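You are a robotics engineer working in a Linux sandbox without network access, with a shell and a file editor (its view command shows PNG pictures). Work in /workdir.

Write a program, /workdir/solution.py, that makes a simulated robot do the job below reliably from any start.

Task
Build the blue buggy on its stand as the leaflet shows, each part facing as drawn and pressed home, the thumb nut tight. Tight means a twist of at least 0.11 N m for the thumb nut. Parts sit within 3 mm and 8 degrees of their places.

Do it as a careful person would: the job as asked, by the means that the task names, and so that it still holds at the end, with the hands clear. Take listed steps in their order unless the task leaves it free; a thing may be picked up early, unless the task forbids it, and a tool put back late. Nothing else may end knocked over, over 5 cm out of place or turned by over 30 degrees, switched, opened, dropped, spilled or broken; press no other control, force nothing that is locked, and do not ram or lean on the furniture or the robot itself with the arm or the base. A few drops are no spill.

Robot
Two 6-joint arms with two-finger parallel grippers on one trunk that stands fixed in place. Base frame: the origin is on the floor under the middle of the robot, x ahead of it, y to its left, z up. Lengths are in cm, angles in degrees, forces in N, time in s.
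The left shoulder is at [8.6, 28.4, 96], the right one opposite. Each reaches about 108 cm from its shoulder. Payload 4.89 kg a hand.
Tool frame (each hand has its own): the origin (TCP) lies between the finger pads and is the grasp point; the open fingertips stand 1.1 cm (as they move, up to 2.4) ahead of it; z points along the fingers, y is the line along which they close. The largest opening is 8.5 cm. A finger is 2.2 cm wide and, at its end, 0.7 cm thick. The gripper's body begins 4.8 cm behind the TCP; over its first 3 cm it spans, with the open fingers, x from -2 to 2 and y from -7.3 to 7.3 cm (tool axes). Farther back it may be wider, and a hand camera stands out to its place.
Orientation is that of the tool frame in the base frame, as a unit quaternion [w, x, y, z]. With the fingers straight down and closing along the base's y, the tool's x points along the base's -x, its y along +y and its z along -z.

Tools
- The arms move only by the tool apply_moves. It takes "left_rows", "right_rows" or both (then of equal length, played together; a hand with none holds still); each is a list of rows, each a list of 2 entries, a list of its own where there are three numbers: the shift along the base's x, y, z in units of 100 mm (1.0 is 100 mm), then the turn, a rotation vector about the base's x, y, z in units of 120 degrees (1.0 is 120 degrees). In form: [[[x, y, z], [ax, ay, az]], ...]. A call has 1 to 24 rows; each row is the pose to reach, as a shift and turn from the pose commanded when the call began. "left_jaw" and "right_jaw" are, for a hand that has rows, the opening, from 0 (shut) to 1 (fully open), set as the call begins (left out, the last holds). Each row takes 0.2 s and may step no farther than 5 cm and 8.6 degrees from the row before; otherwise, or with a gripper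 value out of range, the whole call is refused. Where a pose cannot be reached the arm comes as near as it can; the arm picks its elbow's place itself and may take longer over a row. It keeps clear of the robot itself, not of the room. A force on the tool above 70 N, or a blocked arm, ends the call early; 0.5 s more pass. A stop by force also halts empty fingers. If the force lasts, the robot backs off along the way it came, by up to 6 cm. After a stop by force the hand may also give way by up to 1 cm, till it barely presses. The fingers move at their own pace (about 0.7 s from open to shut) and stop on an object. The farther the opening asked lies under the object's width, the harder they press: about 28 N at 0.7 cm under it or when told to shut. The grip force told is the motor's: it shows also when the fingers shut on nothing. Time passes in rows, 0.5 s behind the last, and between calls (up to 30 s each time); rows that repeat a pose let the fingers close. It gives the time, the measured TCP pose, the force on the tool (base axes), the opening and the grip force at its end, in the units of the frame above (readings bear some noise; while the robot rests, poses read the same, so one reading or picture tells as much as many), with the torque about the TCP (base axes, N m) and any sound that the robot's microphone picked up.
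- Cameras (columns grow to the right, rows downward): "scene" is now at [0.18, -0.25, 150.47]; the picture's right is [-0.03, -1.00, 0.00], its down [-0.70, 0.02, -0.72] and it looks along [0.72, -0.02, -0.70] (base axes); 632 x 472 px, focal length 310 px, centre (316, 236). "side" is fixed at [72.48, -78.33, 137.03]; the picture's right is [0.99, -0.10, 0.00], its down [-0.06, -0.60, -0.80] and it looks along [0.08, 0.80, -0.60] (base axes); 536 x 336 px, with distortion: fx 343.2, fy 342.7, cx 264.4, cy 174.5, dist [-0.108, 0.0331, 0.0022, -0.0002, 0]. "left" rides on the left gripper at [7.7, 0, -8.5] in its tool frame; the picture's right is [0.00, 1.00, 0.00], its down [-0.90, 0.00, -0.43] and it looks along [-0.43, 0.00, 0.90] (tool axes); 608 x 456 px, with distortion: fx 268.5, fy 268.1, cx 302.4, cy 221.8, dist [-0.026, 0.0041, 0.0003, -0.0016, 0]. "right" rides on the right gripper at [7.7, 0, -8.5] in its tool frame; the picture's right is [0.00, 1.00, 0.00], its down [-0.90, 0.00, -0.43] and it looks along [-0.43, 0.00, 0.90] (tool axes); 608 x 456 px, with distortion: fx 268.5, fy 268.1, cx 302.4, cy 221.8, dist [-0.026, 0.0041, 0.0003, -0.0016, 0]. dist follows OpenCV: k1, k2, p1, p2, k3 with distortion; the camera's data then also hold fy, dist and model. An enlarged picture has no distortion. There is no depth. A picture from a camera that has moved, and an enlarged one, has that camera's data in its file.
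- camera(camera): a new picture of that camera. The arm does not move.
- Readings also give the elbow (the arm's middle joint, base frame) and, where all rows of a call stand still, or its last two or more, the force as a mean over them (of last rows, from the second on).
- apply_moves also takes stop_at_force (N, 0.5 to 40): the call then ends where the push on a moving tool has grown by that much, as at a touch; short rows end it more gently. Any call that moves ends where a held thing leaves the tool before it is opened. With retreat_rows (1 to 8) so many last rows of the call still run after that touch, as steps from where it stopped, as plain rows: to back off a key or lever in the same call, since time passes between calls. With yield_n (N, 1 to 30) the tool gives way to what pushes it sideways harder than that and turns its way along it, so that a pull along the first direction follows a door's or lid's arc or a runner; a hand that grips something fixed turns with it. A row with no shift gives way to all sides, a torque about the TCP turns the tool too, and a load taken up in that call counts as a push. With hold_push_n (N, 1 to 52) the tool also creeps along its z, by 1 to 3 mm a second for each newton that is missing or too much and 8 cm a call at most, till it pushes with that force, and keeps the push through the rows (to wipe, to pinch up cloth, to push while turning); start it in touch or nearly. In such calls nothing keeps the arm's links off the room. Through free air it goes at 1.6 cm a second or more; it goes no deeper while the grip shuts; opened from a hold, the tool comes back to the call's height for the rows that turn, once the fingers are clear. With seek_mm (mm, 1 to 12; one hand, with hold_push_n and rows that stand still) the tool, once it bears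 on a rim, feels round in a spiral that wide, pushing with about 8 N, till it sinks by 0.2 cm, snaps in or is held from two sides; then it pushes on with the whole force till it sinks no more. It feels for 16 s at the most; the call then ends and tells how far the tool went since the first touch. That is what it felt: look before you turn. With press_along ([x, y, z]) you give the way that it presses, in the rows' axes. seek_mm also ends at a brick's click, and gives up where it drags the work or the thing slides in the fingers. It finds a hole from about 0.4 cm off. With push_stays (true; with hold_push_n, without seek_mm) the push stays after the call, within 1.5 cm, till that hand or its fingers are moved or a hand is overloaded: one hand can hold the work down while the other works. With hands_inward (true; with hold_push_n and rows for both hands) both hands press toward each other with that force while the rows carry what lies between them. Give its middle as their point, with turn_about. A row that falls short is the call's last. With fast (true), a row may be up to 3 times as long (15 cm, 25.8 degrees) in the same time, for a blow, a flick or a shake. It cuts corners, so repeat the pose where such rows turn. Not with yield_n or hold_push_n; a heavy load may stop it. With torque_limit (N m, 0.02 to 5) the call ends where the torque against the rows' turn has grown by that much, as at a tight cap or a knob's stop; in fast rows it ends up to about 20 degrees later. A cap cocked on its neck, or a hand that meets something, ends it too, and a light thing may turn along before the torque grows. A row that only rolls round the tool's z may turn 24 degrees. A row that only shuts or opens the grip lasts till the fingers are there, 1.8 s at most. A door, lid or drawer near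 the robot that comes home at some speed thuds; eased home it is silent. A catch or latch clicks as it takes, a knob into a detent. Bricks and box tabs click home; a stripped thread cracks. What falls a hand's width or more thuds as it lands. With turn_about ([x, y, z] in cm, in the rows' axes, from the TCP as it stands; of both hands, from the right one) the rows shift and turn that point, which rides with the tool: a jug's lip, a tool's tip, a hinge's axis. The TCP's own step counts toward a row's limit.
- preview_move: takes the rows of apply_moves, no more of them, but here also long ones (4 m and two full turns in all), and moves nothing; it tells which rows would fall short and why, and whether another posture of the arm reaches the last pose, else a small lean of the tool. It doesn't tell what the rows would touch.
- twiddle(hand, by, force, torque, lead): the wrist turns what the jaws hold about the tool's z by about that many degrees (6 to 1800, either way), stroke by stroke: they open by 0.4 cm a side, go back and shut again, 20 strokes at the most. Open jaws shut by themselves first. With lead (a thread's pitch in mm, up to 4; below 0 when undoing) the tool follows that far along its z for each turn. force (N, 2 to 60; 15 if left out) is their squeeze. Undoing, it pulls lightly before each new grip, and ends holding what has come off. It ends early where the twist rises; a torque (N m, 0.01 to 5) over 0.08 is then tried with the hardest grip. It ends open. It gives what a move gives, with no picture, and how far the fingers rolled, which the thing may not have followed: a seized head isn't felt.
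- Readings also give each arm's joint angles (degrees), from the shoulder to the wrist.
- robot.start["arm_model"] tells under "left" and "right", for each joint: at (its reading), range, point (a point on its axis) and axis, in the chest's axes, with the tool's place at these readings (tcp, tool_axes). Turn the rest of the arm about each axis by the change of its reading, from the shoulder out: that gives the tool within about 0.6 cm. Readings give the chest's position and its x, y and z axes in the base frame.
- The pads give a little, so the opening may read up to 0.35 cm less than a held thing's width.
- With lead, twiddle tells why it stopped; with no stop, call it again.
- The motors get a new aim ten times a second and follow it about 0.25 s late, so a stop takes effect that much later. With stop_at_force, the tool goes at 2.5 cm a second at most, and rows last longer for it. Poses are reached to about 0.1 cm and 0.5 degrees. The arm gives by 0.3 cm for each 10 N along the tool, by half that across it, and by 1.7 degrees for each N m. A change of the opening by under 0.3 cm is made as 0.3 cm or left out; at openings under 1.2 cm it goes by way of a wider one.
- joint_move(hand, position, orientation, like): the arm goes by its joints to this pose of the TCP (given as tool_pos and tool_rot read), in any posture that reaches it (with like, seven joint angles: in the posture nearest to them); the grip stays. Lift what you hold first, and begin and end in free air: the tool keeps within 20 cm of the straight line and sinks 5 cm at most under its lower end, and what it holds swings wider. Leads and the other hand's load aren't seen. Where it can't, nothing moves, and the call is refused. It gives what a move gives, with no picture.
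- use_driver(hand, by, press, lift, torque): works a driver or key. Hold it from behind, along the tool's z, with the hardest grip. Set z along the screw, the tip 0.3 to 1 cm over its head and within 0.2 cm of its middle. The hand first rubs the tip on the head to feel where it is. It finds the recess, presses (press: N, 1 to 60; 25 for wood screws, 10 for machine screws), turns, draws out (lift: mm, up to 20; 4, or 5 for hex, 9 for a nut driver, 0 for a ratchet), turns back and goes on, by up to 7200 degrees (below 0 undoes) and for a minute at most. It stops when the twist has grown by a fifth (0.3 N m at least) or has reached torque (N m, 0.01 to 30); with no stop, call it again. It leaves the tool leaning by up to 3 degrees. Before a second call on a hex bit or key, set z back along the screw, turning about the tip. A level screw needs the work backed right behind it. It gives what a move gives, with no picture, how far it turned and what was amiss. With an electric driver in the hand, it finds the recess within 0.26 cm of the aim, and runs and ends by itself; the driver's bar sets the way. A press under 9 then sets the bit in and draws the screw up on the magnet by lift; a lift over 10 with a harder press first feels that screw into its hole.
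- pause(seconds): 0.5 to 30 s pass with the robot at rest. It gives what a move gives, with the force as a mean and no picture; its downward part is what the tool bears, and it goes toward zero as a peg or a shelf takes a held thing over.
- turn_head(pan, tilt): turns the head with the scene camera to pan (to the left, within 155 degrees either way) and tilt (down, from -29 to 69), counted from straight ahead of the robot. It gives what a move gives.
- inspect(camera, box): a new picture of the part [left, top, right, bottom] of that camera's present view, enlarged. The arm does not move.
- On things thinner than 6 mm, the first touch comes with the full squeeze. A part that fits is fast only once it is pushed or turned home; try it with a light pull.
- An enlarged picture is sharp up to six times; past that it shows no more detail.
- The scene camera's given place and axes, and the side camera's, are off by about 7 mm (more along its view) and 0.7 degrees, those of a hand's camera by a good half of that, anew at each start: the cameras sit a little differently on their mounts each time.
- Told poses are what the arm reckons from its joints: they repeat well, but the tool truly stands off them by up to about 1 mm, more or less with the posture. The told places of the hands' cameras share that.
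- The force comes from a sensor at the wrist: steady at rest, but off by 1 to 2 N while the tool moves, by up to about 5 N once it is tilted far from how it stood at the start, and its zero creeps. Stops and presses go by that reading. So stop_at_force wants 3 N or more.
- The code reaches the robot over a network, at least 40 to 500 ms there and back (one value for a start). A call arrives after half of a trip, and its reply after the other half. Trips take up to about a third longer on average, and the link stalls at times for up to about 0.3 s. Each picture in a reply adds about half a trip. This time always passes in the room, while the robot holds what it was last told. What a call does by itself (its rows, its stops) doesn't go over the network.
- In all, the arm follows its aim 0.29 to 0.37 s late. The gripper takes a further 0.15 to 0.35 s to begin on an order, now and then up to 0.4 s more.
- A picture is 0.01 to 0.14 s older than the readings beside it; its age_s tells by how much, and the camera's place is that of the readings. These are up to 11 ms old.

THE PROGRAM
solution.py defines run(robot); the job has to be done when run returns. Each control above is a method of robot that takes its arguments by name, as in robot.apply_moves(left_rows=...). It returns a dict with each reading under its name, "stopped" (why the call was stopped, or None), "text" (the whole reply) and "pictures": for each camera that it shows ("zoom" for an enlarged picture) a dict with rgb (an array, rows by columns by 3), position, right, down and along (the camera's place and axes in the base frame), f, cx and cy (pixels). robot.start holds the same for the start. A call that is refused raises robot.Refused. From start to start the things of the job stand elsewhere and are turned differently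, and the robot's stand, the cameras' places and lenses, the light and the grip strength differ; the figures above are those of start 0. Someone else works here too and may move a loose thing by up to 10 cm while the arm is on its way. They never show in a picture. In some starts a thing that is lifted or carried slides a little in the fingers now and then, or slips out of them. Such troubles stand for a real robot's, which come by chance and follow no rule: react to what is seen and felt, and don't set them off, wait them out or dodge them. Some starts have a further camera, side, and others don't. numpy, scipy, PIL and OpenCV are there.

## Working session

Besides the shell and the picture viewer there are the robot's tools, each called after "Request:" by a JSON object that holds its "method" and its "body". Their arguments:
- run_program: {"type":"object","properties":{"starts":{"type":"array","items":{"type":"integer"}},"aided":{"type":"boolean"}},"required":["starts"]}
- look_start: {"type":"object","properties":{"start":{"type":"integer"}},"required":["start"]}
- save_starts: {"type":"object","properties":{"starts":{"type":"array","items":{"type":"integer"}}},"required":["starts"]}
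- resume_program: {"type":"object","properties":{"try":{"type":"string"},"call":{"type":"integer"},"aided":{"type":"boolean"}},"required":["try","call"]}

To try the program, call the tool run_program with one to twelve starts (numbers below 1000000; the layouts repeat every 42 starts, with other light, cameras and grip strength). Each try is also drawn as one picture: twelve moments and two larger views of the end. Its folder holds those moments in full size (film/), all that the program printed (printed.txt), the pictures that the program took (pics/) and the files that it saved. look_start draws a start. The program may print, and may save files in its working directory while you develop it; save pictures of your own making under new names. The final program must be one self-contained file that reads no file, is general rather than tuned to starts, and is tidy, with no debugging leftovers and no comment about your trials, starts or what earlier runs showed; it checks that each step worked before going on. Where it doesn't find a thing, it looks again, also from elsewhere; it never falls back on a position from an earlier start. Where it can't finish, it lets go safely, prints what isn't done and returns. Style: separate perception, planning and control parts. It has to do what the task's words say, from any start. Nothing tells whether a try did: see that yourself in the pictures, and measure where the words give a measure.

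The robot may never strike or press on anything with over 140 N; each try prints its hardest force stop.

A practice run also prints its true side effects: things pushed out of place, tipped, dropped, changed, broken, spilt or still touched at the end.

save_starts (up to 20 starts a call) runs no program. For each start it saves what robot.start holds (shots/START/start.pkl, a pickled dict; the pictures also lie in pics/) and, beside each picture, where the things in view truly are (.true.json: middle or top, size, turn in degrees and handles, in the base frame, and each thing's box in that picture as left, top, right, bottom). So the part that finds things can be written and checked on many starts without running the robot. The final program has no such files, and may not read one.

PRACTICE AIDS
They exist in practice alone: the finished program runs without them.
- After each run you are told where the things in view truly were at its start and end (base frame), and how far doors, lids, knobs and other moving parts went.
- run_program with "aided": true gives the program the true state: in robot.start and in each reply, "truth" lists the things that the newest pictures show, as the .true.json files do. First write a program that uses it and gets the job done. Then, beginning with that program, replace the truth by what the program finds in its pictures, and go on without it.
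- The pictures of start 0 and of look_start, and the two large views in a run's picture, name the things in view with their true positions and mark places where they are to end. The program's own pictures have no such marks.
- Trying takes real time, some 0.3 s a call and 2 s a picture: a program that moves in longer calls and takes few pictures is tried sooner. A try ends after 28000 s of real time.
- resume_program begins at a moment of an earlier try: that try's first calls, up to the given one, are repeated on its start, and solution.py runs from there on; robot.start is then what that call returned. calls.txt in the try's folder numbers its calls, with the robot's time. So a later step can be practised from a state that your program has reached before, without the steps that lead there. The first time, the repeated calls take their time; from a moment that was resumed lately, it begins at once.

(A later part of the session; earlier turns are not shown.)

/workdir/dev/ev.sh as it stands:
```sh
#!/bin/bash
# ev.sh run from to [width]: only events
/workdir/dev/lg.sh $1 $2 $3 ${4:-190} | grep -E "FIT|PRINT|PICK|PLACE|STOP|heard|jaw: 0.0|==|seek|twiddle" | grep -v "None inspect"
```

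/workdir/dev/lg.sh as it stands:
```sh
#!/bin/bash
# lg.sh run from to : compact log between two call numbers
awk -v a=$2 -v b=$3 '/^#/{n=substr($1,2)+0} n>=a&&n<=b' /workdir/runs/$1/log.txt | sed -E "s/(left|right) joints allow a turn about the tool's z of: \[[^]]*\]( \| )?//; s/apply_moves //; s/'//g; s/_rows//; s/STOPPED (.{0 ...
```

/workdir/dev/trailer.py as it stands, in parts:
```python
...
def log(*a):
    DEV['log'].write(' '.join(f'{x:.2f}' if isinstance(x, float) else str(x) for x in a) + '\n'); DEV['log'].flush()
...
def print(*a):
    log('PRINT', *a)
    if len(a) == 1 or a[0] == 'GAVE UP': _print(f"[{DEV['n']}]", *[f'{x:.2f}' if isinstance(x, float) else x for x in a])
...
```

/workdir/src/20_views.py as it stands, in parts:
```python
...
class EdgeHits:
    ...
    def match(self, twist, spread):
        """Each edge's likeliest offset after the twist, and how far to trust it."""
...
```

Request:
{"method": "run_program", "body": {"starts": [57,137,20,134,127,130,139,143,147,149,151,153]}}

```text
start 57: the program ran to its end; ended at 1371 s after 650 calls; force stops 0; side effects: none; picture: runs/024_start57/film.png
truly, at the start (base frame, cm): gear motor middle [85.9, 20.3, 75.7], turned 172.0 degrees; gear motor middle [85.9, -30.9, 75.7], turned 1.0 degrees; motor clamp middle [70.7, 18.6, 75.8], turned -93.0 degrees; buggy wheel middle [85.6, 9.9, 77.4], turned 2.0 degrees; head lamp middle [66.4, 22.3, 74.9], turned -151.0 degrees; buggy wheel middle [86.0, -20.5, 77.4], turned 4.0 degrees; head lamp middle [66.3, -23.5, 75.4], turned -106.0 degrees; thumb nut middle [89.9, -15.5, 75.3], turned 39.0 degrees; orange battery pack middle [77.4, -16.7, 75.5], turned -117.0 degrees; kit controller middle [78.2, 19.8, 76.2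], turned -93.0 degrees; driver shield middle [77.2, -36.1, 75.3], turned 0.0 degrees; distance sensor middle [77.3, 10.2, 76.6], turned -93.0 degrees; plug-in receiver middle [69.5, -37.7, 74.7], turned -166.0 degrees; chassis parts card middle [78.8, 14.7, 75.1], turned -93.0 degrees; buggy chassis middle [78.3, -5.0, 79.8], turned -90.0 degrees; power parts card middle [79.0, -25.0, 74.8], turned -90.0 degrees
truly, at the end (base frame, cm): gear motor middle [81.2, -0.7, 79.8], turned 100.0 degrees; gear motor middle [81.3, -9.4, 79.8], turned 79.0 degrees; motor clamp middle [82.3, -5.1, 81.3], turned -90.0 degrees; buggy wheel middle [83.3, 1.2, 79.8], turned 180.0 degrees; head lamp middle [69.8, -1.2, 80.3], turned -90.0 degrees; buggy wheel middle [83.4, -11.3, 79.8], turned -1.0 degrees; head lamp middle [69.8, -8.8, 80.3], turned -91.0 degrees; thumb nut middle [82.3, -5.0, 82.5], turned 106.0 degrees; orange battery pack middle [86.7, -5.1, 80.1], turned -90.0 degrees; kit controller middle [74.7, -4.9, 80.0], turned -90.0 degrees; driver shield middle [74.7, -5.0, 81.0], turned -90.0 degrees; distance sensor middle [69.4, -5.0, 80.4], turned -91.0 degrees; plug-in receiver middle [78.9, -5.0, 80.4], turned -89.0 degrees
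[314] BIAS driver shield 0.24120974725711
[445] BIAS receiver -0.244893112017837
[471] BIAS distance sensor 0.21356591420837057
[501] right lamp: the fingers can't get at it
[538] BIAS right lamp None
[559] left lamp: the fingers shut on something of another width
[599] BIAS left lamp None
[650] The buggy is built.
calls 650 pictures 176 real 2059

start 137: the program ran to its end; ended at 1444 s after 642 calls; force stops 0; side effects: none; picture: runs/024_start137/film.png
truly, at the start (base frame, cm): gear motor middle [88.4, 31.3, 75.7], turned 169.0 degrees; gear motor middle [90.9, -20.9, 75.7], turned 2.0 degrees; motor clamp middle [73.1, 30.5, 75.8], turned -96.0 degrees; buggy wheel middle [87.4, 20.9, 77.4], turned -1.0 degrees; head lamp middle [73.7, 19.3, 75.3], turned 60.0 degrees; buggy wheel middle [91.0, -10.5, 77.4], turned 4.0 degrees; head lamp middle [73.9, -3.1, 74.7], turned 86.0 degrees; thumb nut middle [94.4, -14.4, 75.3], turned 96.0 degrees; orange battery pack middle [93.9, -4.6, 75.5], turned 168.0 degrees; kit controller middle [80.6, 31.3, 76.2], turned -96.0 degrees; driver shield middle [73.9, -26.4, 75.1], turned 82.0 degrees; distance sensor middle [87.7, 26.0, 75.3], turned -152.0 degrees; plug-in receiver middle [92.3, -27.0, 74.7], turned -171.0 degrees; power parts card middle [84.0, -15.0, 74.8], turned -90.0 degrees; chassis parts card middle [80.9, 26.1, 75.1], turned -96.0 degrees
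truly, at the end (base frame, cm): gear motor middle [86.3, 9.3, 79.8], turned 100.0 degrees; gear motor middle [86.3, 0.6, 79.8], turned 80.0 degrees; motor clamp middle [87.3, 4.9, 81.3], turned -90.0 degrees; buggy wheel middle [88.4, 11.1, 79.8], turned -180.0 degrees; head lamp middle [74.8, 8.7, 80.3], turned -90.0 degrees; buggy wheel middle [88.4, -1.3, 79.8], turned 0.0 degrees; head lamp middle [74.8, 1.1, 80.3], turned -88.0 degrees; thumb nut middle [87.3, 4.9, 82.5], turned -155.0 degrees; orange battery pack middle [91.7, 4.9, 80.1], turned -90.0 degrees; kit controller middle [79.7, 5.0, 80.0], turned -90.0 degrees; driver shield middle [79.7, 4.9, 81.0], turned -90.0 degrees; distance sensor middle [74.4, 4.9, 80.4], turned -90.0 degrees; plug-in receiver middle [83.9, 4.9, 80.4], turned -89.0 degrees
[319] BIAS driver shield -0.295852604950234
[468] BIAS receiver 0.2533831792137102
[509] BIAS distance sensor -0.2984654539838612
[542] BIAS right lamp -0.2909951777603754
[592] BIAS left lamp None
[642] The buggy is built.
calls 642 pictures 176 real 2115

start 20: the program ran to its end; ended at 1296 s after 600 calls; force stops 0; side effects: none; picture: runs/024_start20/film.png
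truly, at the start (base frame, cm): gear motor middle [86.3, 19.8, 75.7], turned 177.0 degrees; gear motor middle [85.9, -30.9, 75.7], turned 2.0 degrees; motor clamp middle [71.3, 16.9, 75.8], turned -88.0 degrees; buggy wheel middle [86.8, 9.5, 77.4], turned 7.0 degrees; head lamp middle [66.7, 4.8, 74.7], turned -72.0 degrees; buggy wheel middle [86.0, -20.5, 77.4], turned 4.0 degrees; head lamp middle [77.9, -13.7, 74.7], turned 155.0 degrees; thumb nut middle [67.8, -24.0, 75.3], turned 138.0 degrees; orange battery pack middle [68.3, -17.6, 75.5], turned 85.0 degrees; kit controller middle [78.6, 18.8, 76.2], turned -88.0 degrees; driver shield middle [77.5, -37.7, 75.1], turned -117.0 degrees; distance sensor middle [78.5, 9.2, 76.6], turned -88.0 degrees; plug-in receiver middle [67.0, -37.5, 74.7], turned -130.0 degrees; chassis parts card middle [79.6, 13.7, 75.1], turned -88.0 degrees; power parts card middle [79.0, -25.0, 74.8], turned -90.0 degrees; buggy chassis middle [78.3, -5.0, 79.8], turned -90.0 degrees
truly, at the end (base frame, cm): gear motor middle [81.3, -0.7, 79.8], turned 100.0 degrees; gear motor middle [81.3, -9.5, 79.8], turned 80.0 degrees; motor clamp middle [82.2, -5.1, 81.3], turned -89.0 degrees; buggy wheel middle [83.4, 1.1, 79.8], turned 180.0 degrees; head lamp middle [69.8, -1.2, 80.3], turned -90.0 degrees; buggy wheel middle [83.4, -11.3, 79.8], turned 0.0 degrees; head lamp middle [69.8, -8.8, 80.3], turned -88.0 degrees; thumb nut middle [82.3, -5.1, 82.5], turned 125.0 degrees; orange battery pack middle [86.7, -5.1, 80.1], turned -91.0 degrees; kit controller middle [74.7, -4.9, 80.0], turned -90.0 degrees; driver shield middle [74.6, -5.0, 81.0], turned -91.0 degrees; distance sensor middle [69.4, -5.0, 80.4], turned -91.0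 degrees; plug-in receiver middle [78.9, -5.0, 80.4], turned -90.0 degrees
[306] BIAS driver shield -0.22805993744122383
[436] BIAS receiver -0.24098197471490374
[466] BIAS distance sensor 0.21480119982092977
[524] BIAS right lamp -0.27777824852807104
[549] BIAS left lamp -0.2109291979621596
[600] The buggy is built.
calls 600 pictures 165 real 1992

start 134: the program ran to its end; ended at 1784 s after 786 calls; force stops 0; side effects: none; picture: runs/024_start134/film.png
truly, at the start (base frame, cm): gear motor middle [87.5, 26.0, 75.7], turned 172.0 degrees; gear motor middle [85.9, -25.9, 75.7], turned 4.0 degrees; motor clamp middle [72.3, 24.5, 75.8], turned -93.0 degrees; buggy wheel middle [87.0, 15.6, 77.4], turned 1.0 degrees; head lamp middle [69.1, 12.2, 75.3], turned 34.0 degrees; buggy wheel middle [86.0, -15.5, 77.4], turned 4.0 degrees; head lamp middle [68.8, -8.2, 74.9], turned 96.0 degrees; thumb nut middle [76.9, -21.1, 75.3], turned 14.0 degrees; orange battery pack middle [67.6, -18.4, 75.5], turned -168.0 degrees; kit controller middle [79.8, 25.6, 76.2], turned -93.0 degrees; driver shield middle [83.4, -34.6, 75.1], turned -21.0 degrees; distance sensor middle [80.1, 13.6, 75.3], turned -130.0 degrees; plug-in receiver middle [89.4, -31.8, 74.7], turned 86.0 degrees; chassis parts card middle [80.3, 20.5, 75.1], turned -93.0 degrees; power parts card middle [79.0, -20.0, 74.8], turned -90.0 degrees; buggy chassis middle [78.3, 0.0, 79.8], turned -90.0 degrees
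truly, at the end (base frame, cm): gear motor middle [81.0, 4.3, 79.8], turned 100.0 degrees; gear motor middle [80.9, -4.4, 79.8], turned 80.0 degrees; motor clamp middle [82.0, 0.0, 81.3], turned 90.0 degrees; buggy wheel middle [83.1, 6.2, 79.8], turned 180.0 degrees; head lamp middle [69.6, 3.8, 80.3], turned -89.0 degrees; buggy wheel middle [83.0, -6.3, 79.8], turned 4.0 degrees; head lamp middle [78.4, -35.8, 74.9], turned 40.0 degrees; thumb nut middle [82.0, 0.0, 82.5], turned -26.0 degrees; orange battery pack middle [86.4, -0.1, 80.1], turned -91.0 degrees; kit controller middle [74.4, 0.1, 80.0], turned -90.0 degrees; driver shield middle [74.4, 0.0, 81.0], turned -91.0 degrees; distance sensor middle [69.2, 0.0, 80.4], turned -90.0 degrees; plug-in receiver middle [78.6, 0.0, 80.4], turned -90.0 degrees
[118] right motor: it has slipped out of the fingers
[357] BIAS driver shield 0.2935930766449924
[459] receiver: the fingers shut on something of another width
[506] BIAS receiver -0.21114100484605472
[561] BIAS distance sensor -0.21700765877061692
[607] right lamp: the fingers shut on something of another width
[620] right lamp: the fingers shut on something of another width
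[633] right lamp: the fingers shut on something of another width
[646] right lamp: the fingers shut on something of another width
[659] right lamp: the fingers shut on something of another width
[672] right lamp: the fingers shut on something of another width
[685] right lamp: the fingers shut on something of another width
[698] right lamp: the fingers shut on something of another width
[711] right lamp: the fingers shut on something of another width
[724] right lamp: the fingers shut on something of another width
[724] GAVE UP the right lamp couldn't be put on
[742] BIAS left lamp -0.2772086273034977
[786] Not done: right lamp.
calls 786 pictures 208 real 2426

start 127: the program ran to its end; ended at 1717 s after 796 calls; force stops 0; side effects: none; picture: runs/024_start127/film.png
truly, at the start (base frame, cm): gear motor middle [85.9, 25.9, 75.7], turned 175.0 degrees; gear motor middle [86.2, -25.8, 75.7], turned 3.0 degrees; motor clamp middle [70.8, 23.5, 75.8], turned -90.0 degrees; buggy wheel middle [86.0, 15.5, 77.4], turned 5.0 degrees; head lamp middle [91.3, 12.0, 74.8], turned 20.0 degrees; buggy wheel middle [86.2, -15.4, 77.4], turned 5.0 degrees; head lamp middle [65.5, -13.3, 74.7], turned 108.0 degrees; thumb nut middle [79.6, -19.6, 75.3], turned 127.0 degrees; orange battery pack middle [76.2, -13.3, 75.5], turned 159.0 degrees; kit controller middle [78.2, 25.1, 76.2], turned -90.0 degrees; driver shield middle [77.3, -31.9, 75.1], turned -100.0 degrees; distance sensor middle [75.7, 13.7, 75.5], turned -82.0 degrees; plug-in receiver middle [87.9, -33.6, 74.7], turned 8.0 degrees; power parts card middle [79.3, -20.0, 74.8], turned -89.0 degrees; buggy chassis middle [78.3, 0.0, 79.8], turned -90.0 degrees; chassis parts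 card middle [79.0, 20.0, 75.1], turned -90.0 degrees
truly, at the end (base frame, cm): gear motor middle [81.1, 4.5, 79.8], turned 101.0 degrees; gear motor middle [81.2, -4.3, 79.8], turned 81.0 degrees; motor clamp middle [82.2, 0.1, 81.3], turned -89.0 degrees; buggy wheel middle [83.2, 6.4, 79.8], turned -179.0 degrees; head lamp middle [69.7, 3.7, 80.3], turned -90.0 degrees; buggy wheel middle [83.4, -6.1, 79.8], turned 1.0 degrees; head lamp middle [69.8, -3.9, 80.3], turned -89.0 degrees; thumb nut middle [82.2, 0.1, 82.5], turned -126.0 degrees; orange battery pack middle [86.6, 0.2, 80.1], turned -89.0 degrees; kit controller middle [74.6, 0.1, 80.0], turned -89.0 degrees; driver shield middle [74.6, 0.0, 81.0], turned -89.0 degrees; distance sensor middle [69.4, -0.1, 80.4], turned -89.0 degrees; plug-in receiver middle [78.8, 0.1, 80.4], turned -90.0 degrees
[211] thumb nut: it doesn't show in its place
[218] thumb nut: the fingers can't get at it
[231] thumb nut: it has slipped out of the fingers
[448] BIAS driver shield -0.2810044895561336
[495] battery pack: it has slipped out of the fingers
[509] battery pack: it has slipped out of the fingers
[610] BIAS receiver -0.25994035768566015
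[665] BIAS distance sensor 0.22141149813240657
[698] BIAS right lamp None
[747] BIAS left lamp None
[796] The buggy is built.
calls 796 pictures 213 real 2572

start 130: the program ran to its end; ended at 1516 s after 624 calls; force stops 0; side effects: none; picture: runs/024_start130/film.png
truly, at the start (base frame, cm): gear motor middle [85.2, 20.5, 75.7], turned 173.0 degrees; gear motor middle [85.9, -30.9, 75.7], turned 3.0 degrees; motor clamp middle [70.1, 18.4, 75.8], turned -91.0 degrees; buggy wheel middle [85.2, 10.1, 77.4], turned 4.0 degrees; head lamp middle [89.4, 24.4, 75.3], turned 170.0 degrees; buggy wheel middle [86.0, -20.5, 77.4], turned 4.0 degrees; head lamp middle [75.1, -13.5, 74.7], turned 14.0 degrees; thumb nut middle [66.4, -20.4, 75.0], turned 23.0 degrees; orange battery pack middle [78.5, -20.2, 76.0], turned -90.0 degrees; kit controller middle [77.5, 19.8, 76.2], turned -91.0 degrees; driver shield middle [79.2, -40.0, 75.1], turned 167.0 degrees; distance sensor middle [76.9, 10.3, 76.6], turned -91.0 degrees; plug-in receiver middle [65.9, -35.0, 74.7], turned 130.0 degrees; chassis parts card middle [78.2, 14.7, 75.1], turned -91.0 degrees; power parts card middle [79.0, -25.0, 74.8], turned -90.0 degrees; buggy chassis middle [78.3, -5.0, 79.8], turned -90.0 degrees
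truly, at the end (base frame, cm): gear motor middle [81.2, -0.6, 79.8], turned 100.0 degrees; gear motor middle [81.2, -9.4, 79.8], turned 79.0 degrees; motor clamp middle [82.2, -5.0, 81.3], turned -91.0 degrees; buggy wheel middle [83.3, 1.2, 79.8], turned 180.0 degrees; head lamp middle [69.7, -1.2, 80.3], turned -90.0 degrees; buggy wheel middle [83.2, -11.2, 79.8], turned -1.0 degrees; head lamp middle [69.7, -8.7, 80.3], turned -90.0 degrees; thumb nut middle [82.2, -5.0, 82.5], turned 143.0 degrees; orange battery pack middle [86.6, -5.0, 80.1], turned -90.0 degrees; kit controller middle [74.6, -4.9, 80.0], turned -90.0 degrees; driver shield middle [74.6, -5.0, 81.0], turned -89.0 degrees; distance sensor middle [69.3, -5.0, 80.4], turned -90.0 degrees; plug-in receiver middle [78.8, -5.0, 80.4], turned -92.0 degrees
[319] BIAS driver shield -0.20415862513809796
[340] battery pack: it doesn't show where it was
[445] BIAS receiver -0.22740677201923123
[475] BIAS distance sensor -0.2030481360275196
[502] BIAS right lamp -0.2265849250567991
[573] BIAS left lamp None
[624] The buggy is built.
calls 624 pictures 171 real 2179

start 139: the program ran to its end; ended at 1759 s after 792 calls; force stops 0; side effects: none; picture: runs/024_start139/film.png
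truly, at the start (base frame, cm): gear motor middle [89.2, 30.7, 75.7], turned 180.0 degrees; gear motor middle [90.9, -20.9, 75.7], turned 3.0 degrees; motor clamp middle [74.4, 26.9, 75.8], turned -85.0 degrees; buggy wheel middle [90.3, 20.4, 77.4], turned 10.0 degrees; head lamp middle [95.8, 17.3, 74.9], turned -160.0 degrees; buggy wheel middle [91.0, -10.5, 77.4], turned 4.0 degrees; head lamp middle [75.9, -15.7, 75.3], turned -69.0 degrees; thumb nut middle [82.6, -16.2, 75.3], turned -83.0 degrees; orange battery pack middle [78.7, -4.3, 75.4], turned 3.0 degrees; kit controller middle [81.7, 29.2, 76.2], turned -85.0 degrees; driver shield middle [100.7, -18.1, 75.1], turned -51.0 degrees; distance sensor middle [83.6, 23.1, 75.3], turned -162.0 degrees; plug-in receiver middle [84.1, -26.9, 74.7], turned -69.0 degrees; chassis parts card middle [82.9, 24.2, 75.1], turned -85.0 degrees; buggy chassis middle [83.3, 5.0, 79.8], turned -90.0 degrees
truly, at the end (base frame, cm): gear motor middle [86.2, 9.4, 79.8], turned 99.0 degrees; gear motor middle [86.3, 0.6, 79.8], turned -87.0 degrees; motor clamp middle [87.2, 5.1, 81.3], turned 91.0 degrees; buggy wheel middle [88.3, 11.3, 79.8], turned -179.0 degrees; head lamp middle [85.7, 38.4, 74.9], turned 16.0 degrees; buggy wheel middle [88.5, -1.2, 79.8], turned 1.0 degrees; head lamp middle [74.9, 1.0, 80.3], turned -89.0 degrees; thumb nut middle [87.2, 5.0, 82.4], turned -87.0 degrees; orange battery pack middle [91.6, 5.1, 80.1], turned -89.0 degrees; kit controller middle [79.6, 5.0, 80.0], turned -89.0 degrees; driver shield middle [79.6, 4.9, 81.0], turned -89.0 degrees; distance sensor middle [74.4, 4.8, 80.4], turned -89.0 degrees; plug-in receiver middle [83.8, 5.0, 80.4], turned -89.0 degrees
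[322] BIAS driver shield -0.20347097606096656
[448] BIAS receiver -0.28726489068648886
[482] BIAS distance sensor 0.2729054864406743
[502] distance sensor: it doesn't go in
[545] distance sensor: it doesn't show in the fingers
[601] BIAS right lamp None
[640] left lamp: the fingers shut on something of another width
[653] left lamp: the fingers shut on something of another width
[665] left lamp: the fingers shut on something of another width
[678] left lamp: the fingers shut on something of another width
[691] left lamp: the fingers shut on something of another width
[704] left lamp: the fingers shut on something of another width
[717] left lamp: the fingers shut on something of another width
[730] left lamp: the fingers shut on something of another width
[743] left lamp: the fingers shut on something of another width
[755] left lamp: the fingers shut on something of another width
[755] GAVE UP the left lamp couldn't be put on
[792] Not done: left lamp.
calls 792 pictures 207 real 2588

start 143: the program ran to its end; ended at 2117 s after 876 calls; force stops 0; side effects: none; picture: runs/024_start143/film.png
truly, at the start (base frame, cm): gear motor middle [84.4, 36.8, 75.7], turned -179.0 degrees; gear motor middle [85.9, -15.9, 75.7], turned 4.0 degrees; motor clamp middle [69.7, 33.0, 75.8], turned -84.0 degrees; buggy wheel middle [85.6, 26.5, 77.4], turned 10.0 degrees; head lamp middle [71.5, 40.5, 74.7], turned 6.0 degrees; buggy wheel middle [86.0, -5.5, 77.4], turned 4.0 degrees; head lamp middle [83.1, -11.0, 75.3], turned -96.0 degrees; thumb nut middle [66.0, 0.4, 74.7], turned 173.0 degrees; orange battery pack middle [76.5, -8.3, 75.5], turned -90.0 degrees; kit controller middle [76.9, 35.3, 76.2], turned -84.0 degrees; driver shield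 middle [95.1, -19.4, 75.1], turned -156.0 degrees; distance sensor middle [79.1, 22.8, 75.3], turned -142.0 degrees; plug-in receiver middle [73.2, -14.7, 75.3], turned -136.0 degrees; power parts card middle [79.0, -10.0, 74.8], turned -90.0 degrees; chassis parts card middle [78.2, 30.3, 75.1], turned -84.0 degrees; buggy chassis middle [78.3, 10.0, 79.8], turned -90.0 degrees
truly, at the end (base frame, cm): gear motor middle [81.2, 14.3, 79.8], turned 100.0 degrees; gear motor middle [81.2, 5.5, 79.8], turned 80.0 degrees; motor clamp middle [82.2, 9.9, 81.3], turned 90.0 degrees; buggy wheel middle [83.3, 16.1, 79.8], turned -180.0 degrees; head lamp middle [69.8, 13.7, 80.3], turned -90.0 degrees; buggy wheel middle [83.3, 3.7, 79.8], turned 0.0 degrees; head lamp middle [69.8, 6.1, 80.3], turned -90.0 degrees; thumb nut middle [82.2, 9.9, 82.5], turned -168.0 degrees; orange battery pack middle [86.6, 9.9, 80.1], turned -90.0 degrees; kit controller middle [74.6, 10.0, 80.0], turned -90.0 degrees; driver shield middle [74.6, 9.9, 81.0], turned -90.0 degrees; distance sensor middle [69.4, 9.9, 80.4], turned -90.0 degrees; plug-in receiver middle [78.8, 9.9, 80.4], turned -90.0 degrees; chassis parts card middle [78.2, 30.3, 75.1], turned -84.0 degrees
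[313] BIAS driver shield 0.21173000168917958
[671] BIAS receiver -0.2583310066588359
[703] BIAS distance sensor 0.2863435414318697
[723] distance sensor: it doesn't go in
[776] BIAS right lamp None
[826] BIAS left lamp None
[876] The buggy is built.
calls 876 pictures 233 real 2881

start 147: the program ran to its end; ended at 1704 s after 776 calls; force stops 0; side effects: none; picture: runs/024_start147/film.png
truly, at the start (base frame, cm): gear motor middle [87.2, 25.7, 75.7], turned 165.0 degrees; gear motor middle [85.9, -25.9, 75.7], turned 5.0 degrees; motor clamp middle [71.9, 26.0, 75.8], turned -100.0 degrees; buggy wheel middle [85.4, 15.4, 77.4], turned -6.0 degrees; head lamp middle [86.0, 32.5, 74.7], turned 145.0 degrees; buggy wheel middle [86.0, -15.5, 77.4], turned 4.0 degrees; head lamp middle [66.4, -14.9, 74.8], turned -178.0 degrees; thumb nut middle [77.7, -13.3, 75.3], turned -40.0 degrees; orange battery pack middle [86.9, -20.2, 75.5], turned -169.0 degrees; kit controller middle [79.5, 26.3, 76.2], turned -100.0 degrees; driver shield middle [66.1, -32.1, 75.1], turned -90.0 degrees; distance sensor middle [77.5, 14.0, 75.5], turned 47.0 degrees; plug-in receiver middle [91.4, -33.0, 74.7], turned -173.0 degrees; chassis parts card middle [79.3, 21.1, 75.1], turned -100.0 degrees; buggy chassis middle [78.3, 0.0, 79.8], turned -90.0 degrees; power parts card middle [79.0, -20.0, 74.8], turned -90.0 degrees
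truly, at the end (base frame, cm): gear motor middle [81.2, 4.3, 79.8], turned 100.0 degrees; gear motor middle [81.2, -4.5, 79.8], turned 79.0 degrees; motor clamp middle [82.2, -0.1, 81.3], turned -90.0 degrees; buggy wheel middle [83.3, 6.1, 79.8], turned 180.0 degrees; head lamp middle [69.7, 3.7, 80.3], turned -90.0 degrees; buggy wheel middle [83.3, -6.4, 79.8], turned 0.0 degrees; head lamp middle [69.8, -3.9, 80.3], turned -90.0 degrees; thumb nut middle [82.2, -0.1, 82.5], turned -38.0 degrees; orange battery pack middle [86.6, -0.1, 80.1], turned -90.0 degrees; kit controller middle [74.6, 0.0, 80.0], turned -90.0 degrees; driver shield middle [74.6, -0.1, 81.0], turned -90.0 degrees; distance sensor middle [69.4, -0.2, 80.4], turned -90.0 degrees; plug-in receiver middle [78.8, -0.1, 80.4], turned -90.0 degrees
[308] BIAS driver shield -0.21270565719047135
[447] BIAS receiver -0.25004049016124474
[501] BIAS distance sensor 0.23262662958046582
[521] distance sensor: it doesn't go in
[584] BIAS right lamp 0.23804853194979056
[594] right lamp: it has slipped out of the fingers
[639] right lamp: the fingers shut on something of another width
[727] BIAS left lamp None
[776] The buggy is built.
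calls 776 pictures 209 real 2553

start 149: the program ran to its end; ended at 1332 s after 601 calls; force stops 0; side effects: none; picture: runs/024_start149/film.png
truly, at the start (base frame, cm): gear motor middle [86.0, 25.5, 75.7], turned 172.0 degrees; gear motor middle [85.9, -25.9, 75.7], turned 4.0 degrees; motor clamp middle [70.8, 23.8, 75.8], turned -93.0 degrees; buggy wheel middle [85.6, 15.1, 77.4], turned 2.0 degrees; head lamp middle [77.4, 32.6, 74.7], turned 151.0 degrees; buggy wheel middle [86.0, -15.5, 77.4], turned 4.0 degrees; head lamp middle [92.5, -15.9, 74.7], turned 5.0 degrees; thumb nut middle [88.8, -11.6, 75.3], turned -96.0 degrees; orange battery pack middle [78.2, -18.6, 75.5], turned -17.0 degrees; kit controller middle [78.3, 25.1, 76.2], turned -93.0 degrees; driver shield middle [71.9, -30.5, 75.3], turned 5.0 degrees; distance sensor middle [83.4, 11.4, 75.3], turned -176.0 degrees; plug-in receiver middle [80.9, -32.2, 74.7], turned 77.0 degrees; chassis parts card middle [78.9, 19.9, 75.1], turned -93.0 degrees; buggy chassis middle [78.3, 0.0, 79.8], turned -90.0 degrees; power parts card middle [79.0, -20.0, 74.8], turned -90.0 degrees
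truly, at the end (base frame, cm): gear motor middle [81.1, 4.3, 79.8], turned 100.0 degrees; gear motor middle [81.1, -4.5, 79.8], turned 79.0 degrees; motor clamp middle [82.1, -0.1, 81.3], turned 90.0 degrees; buggy wheel middle [83.2, 6.2, 79.8], turned 180.0 degrees; head lamp middle [69.6, 3.6, 80.3], turned -91.0 degrees; buggy wheel middle [83.2, -6.3, 79.8], turned 0.0 degrees; head lamp middle [69.7, -4.0, 80.3], turned -89.0 degrees; thumb nut middle [82.1, -0.1, 82.5], turned 112.0 degrees; orange battery pack middle [86.5, 0.0, 80.1], turned -90.0 degrees; kit controller middle [74.5, -0.1, 80.0], turned -89.0 degrees; driver shield middle [74.5, -0.2, 81.0], turned -89.0 degrees; distance sensor middle [69.3, -0.2, 80.4], turned -89.0 degrees; plug-in receiver middle [78.7, -0.1, 80.4], turned -87.0 degrees
[313] BIAS driver shield -0.27713836520006463
[441] BIAS receiver -0.269167755035351
[476] BIAS distance sensor -0.22740726975771208
[507] BIAS right lamp None
[552] BIAS left lamp -0.2392677750035582
[601] The buggy is built.
calls 601 pictures 164 real 1974

start 151: the program ran to its end; ended at 1628 s after 728 calls; force stops 0; side effects: none; picture: runs/024_start151/film.png
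truly, at the start (base frame, cm): gear motor middle [86.8, 26.9, 75.7], turned 174.0 degrees; gear motor middle [85.9, -25.9, 75.7], turned 2.0 degrees; motor clamp middle [71.6, 24.7, 75.8], turned -91.0 degrees; buggy wheel middle [86.7, 16.5, 77.4], turned 4.0 degrees; head lamp middle [87.1, 10.0, 74.9], turned 131.0 degrees; buggy wheel middle [86.0, -15.5, 77.4], turned 4.0 degrees; head lamp middle [65.7, -15.1, 74.7], turned -101.0 degrees; thumb nut middle [72.7, -13.5, 75.3], turned -53.0 degrees; orange battery pack middle [91.8, -11.2, 75.4], turned 20.0 degrees; kit controller middle [79.1, 26.2, 76.2], turned -91.0 degrees; driver shield middle [90.8, -32.3, 75.1], turned -74.0 degrees; distance sensor middle [78.9, 12.0, 75.3], turned 120.0 degrees; plug-in receiver middle [92.3, -25.1, 74.7], turned -117.0 degrees; power parts card middle [79.0, -20.0, 74.8], turned -90.0 degrees; buggy chassis middle [78.3, 0.0, 79.8], turned -90.0 degrees; chassis parts card middle [79.8, 21.1, 75.1], turned -91.0 degrees
truly, at the end (base frame, cm): gear motor middle [81.3, 4.3, 79.8], turned 100.0 degrees; gear motor middle [81.3, -4.5, 79.8], turned 80.0 degrees; motor clamp middle [82.3, -0.1, 81.3], turned -90.0 degrees; buggy wheel middle [83.4, 6.1, 79.8], turned -180.0 degrees; head lamp middle [69.8, 3.7, 80.3], turned -91.0 degrees; buggy wheel middle [83.4, -6.3, 79.8], turned 140.0 degrees; head lamp middle [69.8, -3.9, 80.3], turned -90.0 degrees; thumb nut middle [82.3, -0.1, 82.5], turned 107.0 degrees; orange battery pack middle [86.7, -0.1, 80.1], turned -90.0 degrees; kit controller middle [74.7, 0.0, 80.0], turned -90.0 degrees; driver shield middle [74.7, -0.1, 81.0], turned -90.0 degrees; distance sensor middle [69.4, -0.1, 80.4], turned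 -89.0 degrees; plug-in receiver middle [78.9, -0.1, 80.4], turned -90.0 degrees
[306] BIAS driver shield 0.22759832600120875
[471] BIAS receiver -0.22670067835061394
[499] distance sensor: the fingers shut on something of another width
[544] BIAS distance sensor -0.23906243301988347
[574] BIAS right lamp None
[619] left lamp: the fingers shut on something of another width
[632] left lamp: the fingers shut on something of another width
[648] left lamp: it has slipped out of the fingers
[678] BIAS left lamp None
[728] The buggy is built.
calls 728 pictures 196 real 2324

start 153: the program ran to its end; ended at 1619 s after 674 calls; force stops 0; side effects: none; picture: runs/024_start153/film.png
truly, at the start (base frame, cm): gear motor middle [83.0, 24.6, 75.7], turned 178.0 degrees; gear motor middle [85.8, -26.0, 75.7], turned 3.0 degrees; motor clamp middle [68.0, 21.5, 75.8], turned -87.0 degrees; buggy wheel middle [83.5, 14.2, 77.4], turned 7.0 degrees; head lamp middle [65.9, 9.2, 75.3], turned -167.0 degrees; buggy wheel middle [86.0, -15.6, 77.4], turned 4.0 degrees; head lamp middle [70.2, -20.6, 75.3], turned -84.0 degrees; thumb nut middle [74.4, -18.1, 75.3], turned 174.0 degrees; orange battery pack middle [78.5, -15.2, 76.0], turned -91.0 degrees; kit controller middle [75.3, 23.5, 76.2], turned -87.0 degrees; driver shield middle [95.5, -25.3, 75.1], turned 138.0 degrees; distance sensor middle [75.3, 11.7, 75.7], turned 7.0 degrees; plug-in receiver middle [72.0, -28.7, 75.3], turned 44.0 degrees; chassis parts card middle [76.4, 18.4, 75.1], turned -87.0 degrees; buggy chassis middle [78.3, 0.0, 79.8], turned -90.0 degrees; power parts card middle [79.0, -20.0, 74.8], turned -91.0 degrees
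truly, at the end (base frame, cm): gear motor middle [81.1, 4.4, 79.8], turned 101.0 degrees; gear motor middle [81.2, -4.4, 79.8], turned 80.0 degrees; motor clamp middle [82.2, 0.0, 81.3], turned 90.0 degrees; buggy wheel middle [83.2, 6.2, 79.8], turned -180.0 degrees; head lamp middle [69.7, 3.7, 80.3], turned -90.0 degrees; buggy wheel middle [83.3, -6.2, 79.8], turned 0.0 degrees; head lamp middle [69.8, -3.9, 80.3], turned -90.0 degrees; thumb nut middle [82.2, 0.0, 82.5], turned -4.0 degrees; orange battery pack middle [86.6, 0.0, 80.1], turned -89.0 degrees; kit controller middle [74.6, 0.0, 80.0], turned -90.0 degrees; driver shield middle [74.6, -0.1, 81.0], turned -90.0 degrees; distance sensor middle [69.3, -0.1, 80.4], turned -89.0 degrees; plug-in receiver middle [78.8, 0.0, 80.4], turned -90.0 degrees
[312] BIAS driver shield 0.2726285948821447
[416] receiver: it has shifted in the fingers
[446] BIAS receiver 0.24925512552683707
[506] BIAS distance sensor 0.24292340956456093
[542] BIAS right lamp -0.2520418831981094
[549] right lamp: it has shifted in the fingers
[626] BIAS left lamp -0.24085219164255867
[674] The buggy is built.
calls 674 pictures 182 real 2378
```

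```bash
cd /workdir; dev/ev.sh 024_start134 575 660 190; echo; dev/ev.sh 024_start139 600 680 190
```

```text
   FIT track_chassis chassis [576, 579] e0.76 p0.65 n488 [78.22 -0.07 80.56] up [0. 0. 1.] [-0.08 -0.02 -0.02  0.07 -0.24  0.36]
   FIT _check sensor [576, 579] e0.75 p0.63 n744 [69.25 -0.13 80.39] up [ 0. -0.  1.] [-0.   -0.02 -0.03 -0.27  0.12  0.1 ]
   FIT _check sensor [576, 579] e0.75 p0.63 n744 [69.25 -0.13 80.39] up [ 0. -0.  1.] [-0.01 -0.02 -0.01 -0.23  0.13 -0.11]
   MISFIT distance sensor [-0.01  0.03  0.28] [-0.01 -0.02 -0.01 -0.23  0.13 -0.11]
===== install right lamp from call 579 real 1938
   PICK right lamp right cost 47.0 hold 3.8 w 1.60 open 3.1 tilt 7 at [-2.7   0.    0.33]
   FIT pick lamp [583] e0.77 p0.50 n306 [68.83 -8.22 74.89] up [-1. -0.  0.] [ 0.01  0.01  0.   -0.03 -0.    0.2 ]
#586 1408.7 {right: 1, right_jaw: 0.0} -> [67.85, -8.37, 77.57] F[-0.2, -0.6, 0.1] gap 1.6  
   FIT find_in_hand lamp [588] e0.68 p0.31 n265 [68.86 -8.19 78.42] up [-1. -0.  0.] [ 0.05  0.05  0.04 -0.1   0.05  0.07]
   PLACE slot=False [ 77.27 -35.48  74.93] up [-1.  0.  0.] tilt 8
   FIT find_in_hand lamp [592] e0.62 p0.25 n266 [ 77.68 -35.02  76.9 ] up [-1. -0. -0.] [ 0.    0.   -0.01 -0.1   0.09  0.02]
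== locate right lamp
   FIT find_near lamp [598, 601] e0.70 p0.56 n707 [ 77.69 -35.08  74.91] up [-1.  0. -0.] [-0.04 -0.04 -0.01 -0.09 -0.24  0.53]
   PICK right lamp right cost 37.5 hold 6.0 w 2.87 open 4.4 tilt 23 at [-1.83 -1.52 -0.35]
   FIT pick lamp [603] e0.73 p0.43 n361 [ 77.71 -35.06  74.9 ] up [-1.  0.  0.] [ 0.02  0.01 -0.01 -0.19  0.29 -0.07]
#606 1444.1 {right: 1, right_jaw: 0.0} -> [76.44, -34.17, 76.8] F[-0.6, -0.7, 0.5] gap 2.2  
PRINT right lamp: the fingers shut on something of another width
== locate right lamp
   FIT find_near lamp [610, 613] e0.76 p0.56 n717 [ 77.83 -35.03  74.87] up [-1.  0.  0.] [ 0.08  0.08 -0.03  0.07  0.09 -5.94]
   PICK right lamp right cost 45.0 hold 6.0 w 2.87 open 3.5 tilt 23 at [-1.83 -1.52 -0.35]
   FIT pick lamp [616] e0.74 p0.44 n361 [ 77.83 -35.02  74.85] up [-1.  0.  0.] [ 0.    0.01 -0.01 -0.05  0.04 -0.03]
#619 1467.3 {right: 1, right_jaw: 0.0} -> [76.67, -33.92, 77.06] F[-2.9, 0.7, 6.3] gap 1.88  
PRINT right lamp: the fingers shut on something of another width
== locate right lamp
   FIT find_near lamp [623, 626] e0.76 p0.54 n718 [ 78.1  -35.1   74.88] up [-1.  0.  0.] [  0.16   0.11   0.02   0.1   -0.06 -20.1 ]
   PICK right lamp right cost 41.0 hold 6.0 w 2.87 open 3.5 tilt 23 at [-1.83 -1.52 -0.35]
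   FIT pick lamp [629] e0.76 p0.44 n362 [ 78.08 -35.1   74.86] up [-1.  0.  0.] [-0.02 -0.   -0.02 -0.07  0.02  0.03]
#632 1491.3 {right: 1, right_jaw: 0.0} -> [77.29, -33.73, 76.75] F[-0.8, 0.2, 0.1] gap 2.25  
PRINT right lamp: the fingers shut on something of another width
== locate right lamp
   FIT find_near lamp [636, 639] e0.73 p0.54 n709 [ 78.14 -35.22  74.89] up [-1.  0.  0.] [ 0.04 -0.07  0.03  0.06 -0.03 -5.4 ]
   PICK right lamp right cost 41.5 hold 6.0 w 2.87 open 4.4 tilt 23 at [-1.83 -1.52 -0.35]
   FIT pick lamp [642] e0.75 p0.43 n362 [ 78.14 -35.24  74.9 ] up [-1.  0.  0.] [ 0.   -0.02  0.01 -0.07  0.09  0.01]
#645 1514.1 {right: 1, right_jaw: 0.0} -> [77.51, -33.82, 76.72] F[-1.0, -0.3, 0.1] gap 2.27  
PRINT right lamp: the fingers shut on something of another width
== locate right lamp
   FIT find_near lamp [649, 652] e0.75 p0.53 n709 [ 78.2  -35.21  74.89] up [-1.  0.  0.] [  0.04   0.19  -0.01   0.09  -0.   -14.73]
   PICK right lamp right cost 41.5 hold 6.0 w 2.87 open 3.5 tilt 22 at [-1.83 -1.52 -0.35]
   FIT pick lamp [655] e0.76 p0.45 n362 [ 78.18 -35.21  74.87] up [-1.  0.  0.] [-0.02  0.   -0.01 -0.06 -0.01  0.03]
#658 1537.4 {right: 1, right_jaw: 0.0} -> [77.93, -33.66, 76.77] F[-0.8, -0.9, 0.1] gap 2.2  
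PRINT right lamp: the fingers shut on something of another width
== locate right lamp

   FIT find_in_hand lamp [601] e0.78 p0.10 n194 [74.74  1.07 82.27] up [ 0. -0.  1.] [ 0.   -0.03  0.01 -0.06 -0.06 -0.06]
PRINT BIAS right lamp None
   FIT find_in_hand lamp [602] e0.79 p0.07 n194 [74.74  1.05 82.3 ] up [ 0. -0.  1.] [ 0.   -0.02  0.01 -0.06  0.02 -0.03]
   FIT _line_up chassis [602] e0.74 p0.67 n150 [83.39  4.88 80.55] up [0. 0. 1.] [ 0.03 -0.04 -0.06  0.02 -0.06  0.08]
#604 1442.5 {right: 10, stop_at_force: 4} -> [74.81, -0.76, 82.89] F[-0.7, 1.7, 1.1] gap 1.71 STOPPED stopped in row 7 (right hand): force
PRINT right lamp left 0.72
#605 1444.5 {right: 8, stop_at_force: 8} -> [74.85, -0.77, 82.71] F[0.2, 1.6, 1.5] gap 1.71 STOPPED stopped in row 7 (right hand): force
PRINT right lamp left after push 0.54
#606 1448.4 {stop_at_force: 12, right: 24} -> [74.86, -0.77, 82.35] F[0.5, 1.4, -2.0] gap 1.71 STOPPED stopped in row 16 (right hand): force
PRINT right lamp force 12 True left 0.18
#607 1453.1 {stop_at_force: 12, right: 24} -> [74.88, -0.79, 82.15] F[-1.7, 2.0, 2.4] gap 1.71 STOPPED stopped in row 20 (right hand): force
PRINT right lamp force 12 True left -0.02
   FIT track_chassis chassis [611, 614] e0.77 p0.55 n264 [83.42  4.95 80.61] up [ 0. -0.  1.] [ 0.06  0.03 -0.   -0.12 -0.23  1.13]
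   FIT _check lamp [611, 614] e0.80 p0.61 n430 [74.93  0.95 80.37] up [0.01 0.01 1.  ] [-0.02 -0.15  0.06 -0.09 -0.13  0.03]
   FIT _check lamp [611, 614] e0.80 p0.61 n430 [74.93  0.95 80.37] up [0.01 0.01 1.  ] [-0.01 -0.04  0.01  0.42 -0.06 -0.85]
   MISFIT right lamp [0.01 0.04 1.01] [-0.01 -0.04  0.01  0.47 -0.07 -0.9 ]
===== install left lamp from call 614 real 2231
   PICK left lamp left cost 46.4 hold 3.0 w 1.60 open 3.1 tilt 23 at [-2.57  0.   -0.34]
   FIT pick lamp [618] e0.75 p0.49 n350 [95.86 17.28 74.96] up [-1.  0. -0.] [ 0.01  0.04 -0.05  0.17  0.1   0.04]
#621 1480.5 {left: 1, left_jaw: 0.0} -> [95.93, 17.04, 77.55] F[0.4, -1.6, 1.4] gap 1.59  
   FIT find_in_hand lamp [623] e0.70 p0.18 n307 [95.94 17.27 78.46] up [-1.    0.01 -0.  ] [ 0.02 -0.03  0.03  0.17 -0.14 -0.  ]
   PLACE slot=False [85.36 39.08 74.96] up [-1.  0.  0.] tilt 23
   FIT find_in_hand lamp [625] e0.70 p0.16 n307 [84.82 38.86 76.89] up [-1.    0.   -0.01] [ 0.01  0.   -0.01 -0.01  0.2   0.08]
== locate left lamp
   FIT find_near lamp [631, 634] e0.73 p0.54 n720 [84.81 38.9  74.95] up [-1.   -0.    0.01] [ 0.07 -0.03 -0.02 -0.19 -0.45 -0.01]
   PICK left lamp left cost 37.5 hold 6.0 w 2.87 open 4.4 tilt 23 at [-1.83  1.52 -0.35]
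   FIT pick lamp [636] e0.74 p0.46 n358 [84.81 38.9  74.93] up [-1.   -0.    0.01] [-0.    0.   -0.02  0.06  0.07  0.15]
#639 1510.8 {left: 1, left_jaw: 0.0} -> [84.67, 40.43, 76.8] F[0.5, -0.9, 1.2] gap 2.23  
PRINT left lamp: the fingers shut on something of another width
== locate left lamp
   FIT find_near lamp [643, 646] e0.75 p0.59 n747 [84.89 38.77 74.93] up [-1.   -0.    0.01] [ 0.06 -0.06  0.   -0.02 -0.12  6.3 ]
   PICK left lamp left cost 44.8 hold 6.0 w 2.87 open 3.9 tilt 22 at [-1.83 -1.52 -0.35]
   FIT pick lamp [649] e0.67 p0.18 n358 [84.84 38.74 74.91] up [-1.   -0.    0.01] [-0.05 -0.03 -0.03  0.03  0.09 -0.18]
#652 1531.8 {left: 1, left_jaw: 0.0} -> [85.58, 37.42, 76.78] F[0.5, 0.1, 1.5] gap 2.23  
PRINT left lamp: the fingers shut on something of another width
== locate left lamp
   FIT find_near lamp [656, 659] e0.68 p0.52 n751 [84.74 38.89 74.88] up [-1.  0. -0.] [-0.08  0.09 -0.03  0.14  0.58 -5.18]
   PICK left lamp left cost 45.0 hold 6.0 w 2.87 open 3.5 tilt 22 at [-1.83  1.52 -0.35]
   FIT pick lamp [661] e0.73 p0.46 n358 [84.76 38.86 74.91] up [-1.  0.  0.] [ 0.01 -0.02  0.03 -0.03 -0.21  0.04]
#664 1551.8 {left: 1, left_jaw: 0.0} -> [84.61, 40.51, 77.13] F[0.1, 0.6, 8.1] gap 1.88  
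PRINT left lamp: the fingers shut on something of another width
== locate left lamp
   FIT find_near lamp [668, 671] e0.75 p0.57 n745 [84.86 38.81 74.9 ] up [-1.    0.    0.01] [ 0.02  0.13 -0.    0.   -0.22 18.89]
   PICK left lamp left cost 41.0 hold 6.0 w 2.87 open 3.5 tilt 22 at [-1.83  1.52 -0.35]
   FIT pick lamp [674] e0.74 p0.47 n358 [84.86 38.81 74.9 ] up [-1. -0.  0.] [-0.    0.    0.   -0.1   0.02  0.05]
#677 1573.5 {left: 1, left_jaw: 0.0} -> [84.22, 40.19, 76.79] F[0.1, -1.1, 1.7] gap 2.32  
PRINT left lamp: the fingers shut on something of another width
== locate left lamp
```

```bash
cd /workdir; cat > dev/pk.py <<'EOF'
import re,glob,sys,numpy as np,collections
name=sys.argv[1]; R=collections.defaultdict(list)
for f in sorted(sum((glob.glob(f'runs/{b}_*/log.txt') for b in sys.argv[2:]),[])):
    cur=None; up=None
    for l in open(f):
        l=l.strip()
        m=re.match(r'PICK (.*?) (left|right) cost ([\d.]+) hold ([\d.]+) w ([\d.]+) open [\d.]+ tilt (\d+) at \[([^\]]*)\]',l)
        if m:
            cur=None
            if name in m[1] and 'clamp' not in m[1] or name==m[1]: cur=dict(run=f.split('/')[1],cost=m[3],hold=m[4],w=m[5],tilt=m[6],at=m[7],res='?')
        m=re.match(r'FIT pick \S+ \[(\d+)\].* up \[([^\]]*)\]',l)
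        if m and cur: cur['n']=m[1]; cur['up']=tuple(np.round(np.array(m[2].split(),float),0).astype(int).tolist()); R[cur['up'],cur['w']].append(cur)
        m=re.match(r'#\d+ .*_jaw\': 0.0}.* gap ([\d.]+)',l)
        if m and cur and 'n' in cur and 'gap' not in cur: cur['gap']=m[1]
        m=re.match(r'PLACE slot=(\w+) .* up \[([^\]]*)\] tilt (\d+)',l)
        if m and cur: cur['res']='ok'; cur['to']=('S' if m[1]=='True' else 'r')+m[3]
        m=re.match(r'PRINT .*?: (.*)',l)
        if m and cur: cur['res']=m[1][-22:]; cur=None
        if l.startswith(('== locate','===== ')) : cur=None
for k,v in sorted(R.items()):
    print(k,len(v),dict(collections.Counter(c['res'] for c in v)))
    if float(k[1])>2.5 and name=='lamp':
        for kk,cc in collections.Counter((c['run'][:3],c['hold'],c['tilt'],c['res'][-8:],c.get('to')) for c in v).items(): print('      ',kk,cc)
EOF
python3 dev/pk.py lamp 019 020 021 022 023 024
```

```text
((-1, -1, 0), '2.85') 1 {'ok': 1}
       ('020', '6.3', '35', 'ok', 'r0') 1
((-1, -1, 0), '2.87') 2 {'thing of another width': 2}
       ('023', '6.5', '4', 'er width', None) 1
       ('024', '6.5', '3', 'er width', None) 1
((-1, 0, 0), '1.60') 11 {"'t show in the fingers": 1, 'ok': 9, 'ped out of the fingers': 1}
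((-1, 0, 0), '2.85') 5 {'ok': 5}
       ('019', '6.0', '23', 'ok', 'r67') 1
       ('020', '6.0', '23', 'ok', 'r67') 2
       ('021', '5.9', '33', 'ok', 'r60') 1
       ('021', '6.0', '23', 'ok', 'r67') 1
((-1, 0, 0), '2.87') 26 {'ped out of the fingers': 2, 'thing of another width': 23, 'ok': 1}
       ('023', '6.0', '23', ' fingers', None) 1
       ('024', '6.0', '23', 'er width', None) 9
       ('024', '6.0', '22', 'er width', None) 12
       ('024', '5.9', '30', 'er width', None) 1
       ('024', '6.1', '38', 'er width', None) 1
       ('024', '6.0', '23', 'ok', 'r67') 1
       ('024', '6.0', '22', ' fingers', 'r68') 1
((0, -1, -1), '1.73') 1 {'shifted in the fingers': 1}
((0, -1, 0), '1.73') 180 {'ok': 149, "it isn't where it was": 18, 's badly in the fingers': 1, "sn't show where it was": 2, ' arm fell short (None)': 1, "'t show in the fingers": 1, 'shifted in the fingers': 3, 'ped out of the fingers': 3, 'receiver.': 1, 'right lamp.': 1}
((0, -1, 0), '2.87') 17 {'ok': 13, 'thing of another width': 4}
       ('022', '6.5', '30', 'ok', 'r32') 1
       ('022', '6.5', '23', 'ok', 'r25') 2
       ('022', '6.5', '23', 'er width', None) 1
       ('023', '5.8', '30', 'ok', 'r30') 1
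       ('023', '5.7', '7', 'ok', 'r8') 2
       ('023', '5.5', '15', 'ok', 'r15') 2
       ('023', '5.7', '23', 'er width', None) 1
       ('023', '5.7', '8', 'er width', None) 1
       ('023', '6.0', '38', 'ok', 'r38') 1
       ('023', '5.5', '15', 'er width', None) 1
       ('024', '5.5', '15', 'ok', 'r15') 1
       ('024', '5.9', '8', 'ok', 'r8') 1
       ('024', '5.8', '31', 'ok', 'r30') 1
       ('024', '6.3', '0', 'ok', 'r0') 1
((0, 0, 1), '1.73') 1 {'shifted in the fingers': 1}
((0, 1, 0), '1.73') 21 {'ok': 20, 'shifted in the fingers': 1}
((1, 0, 0), '1.60') 2 {'ok': 2}
((1, 0, 0), '2.85') 1 {'ok': 1}
       ('021', '6.0', '22', 'ok', 'r68') 1
((1, 0, 0), '2.87') 1 {'ok': 1}
       ('023', '6.0', '23', 'ok', 'r68') 1
((1, 0, 0), '3.05') 1 {'ok': 1}
       ('023', '7.2', '63', 'ok', 'r22') 1
```

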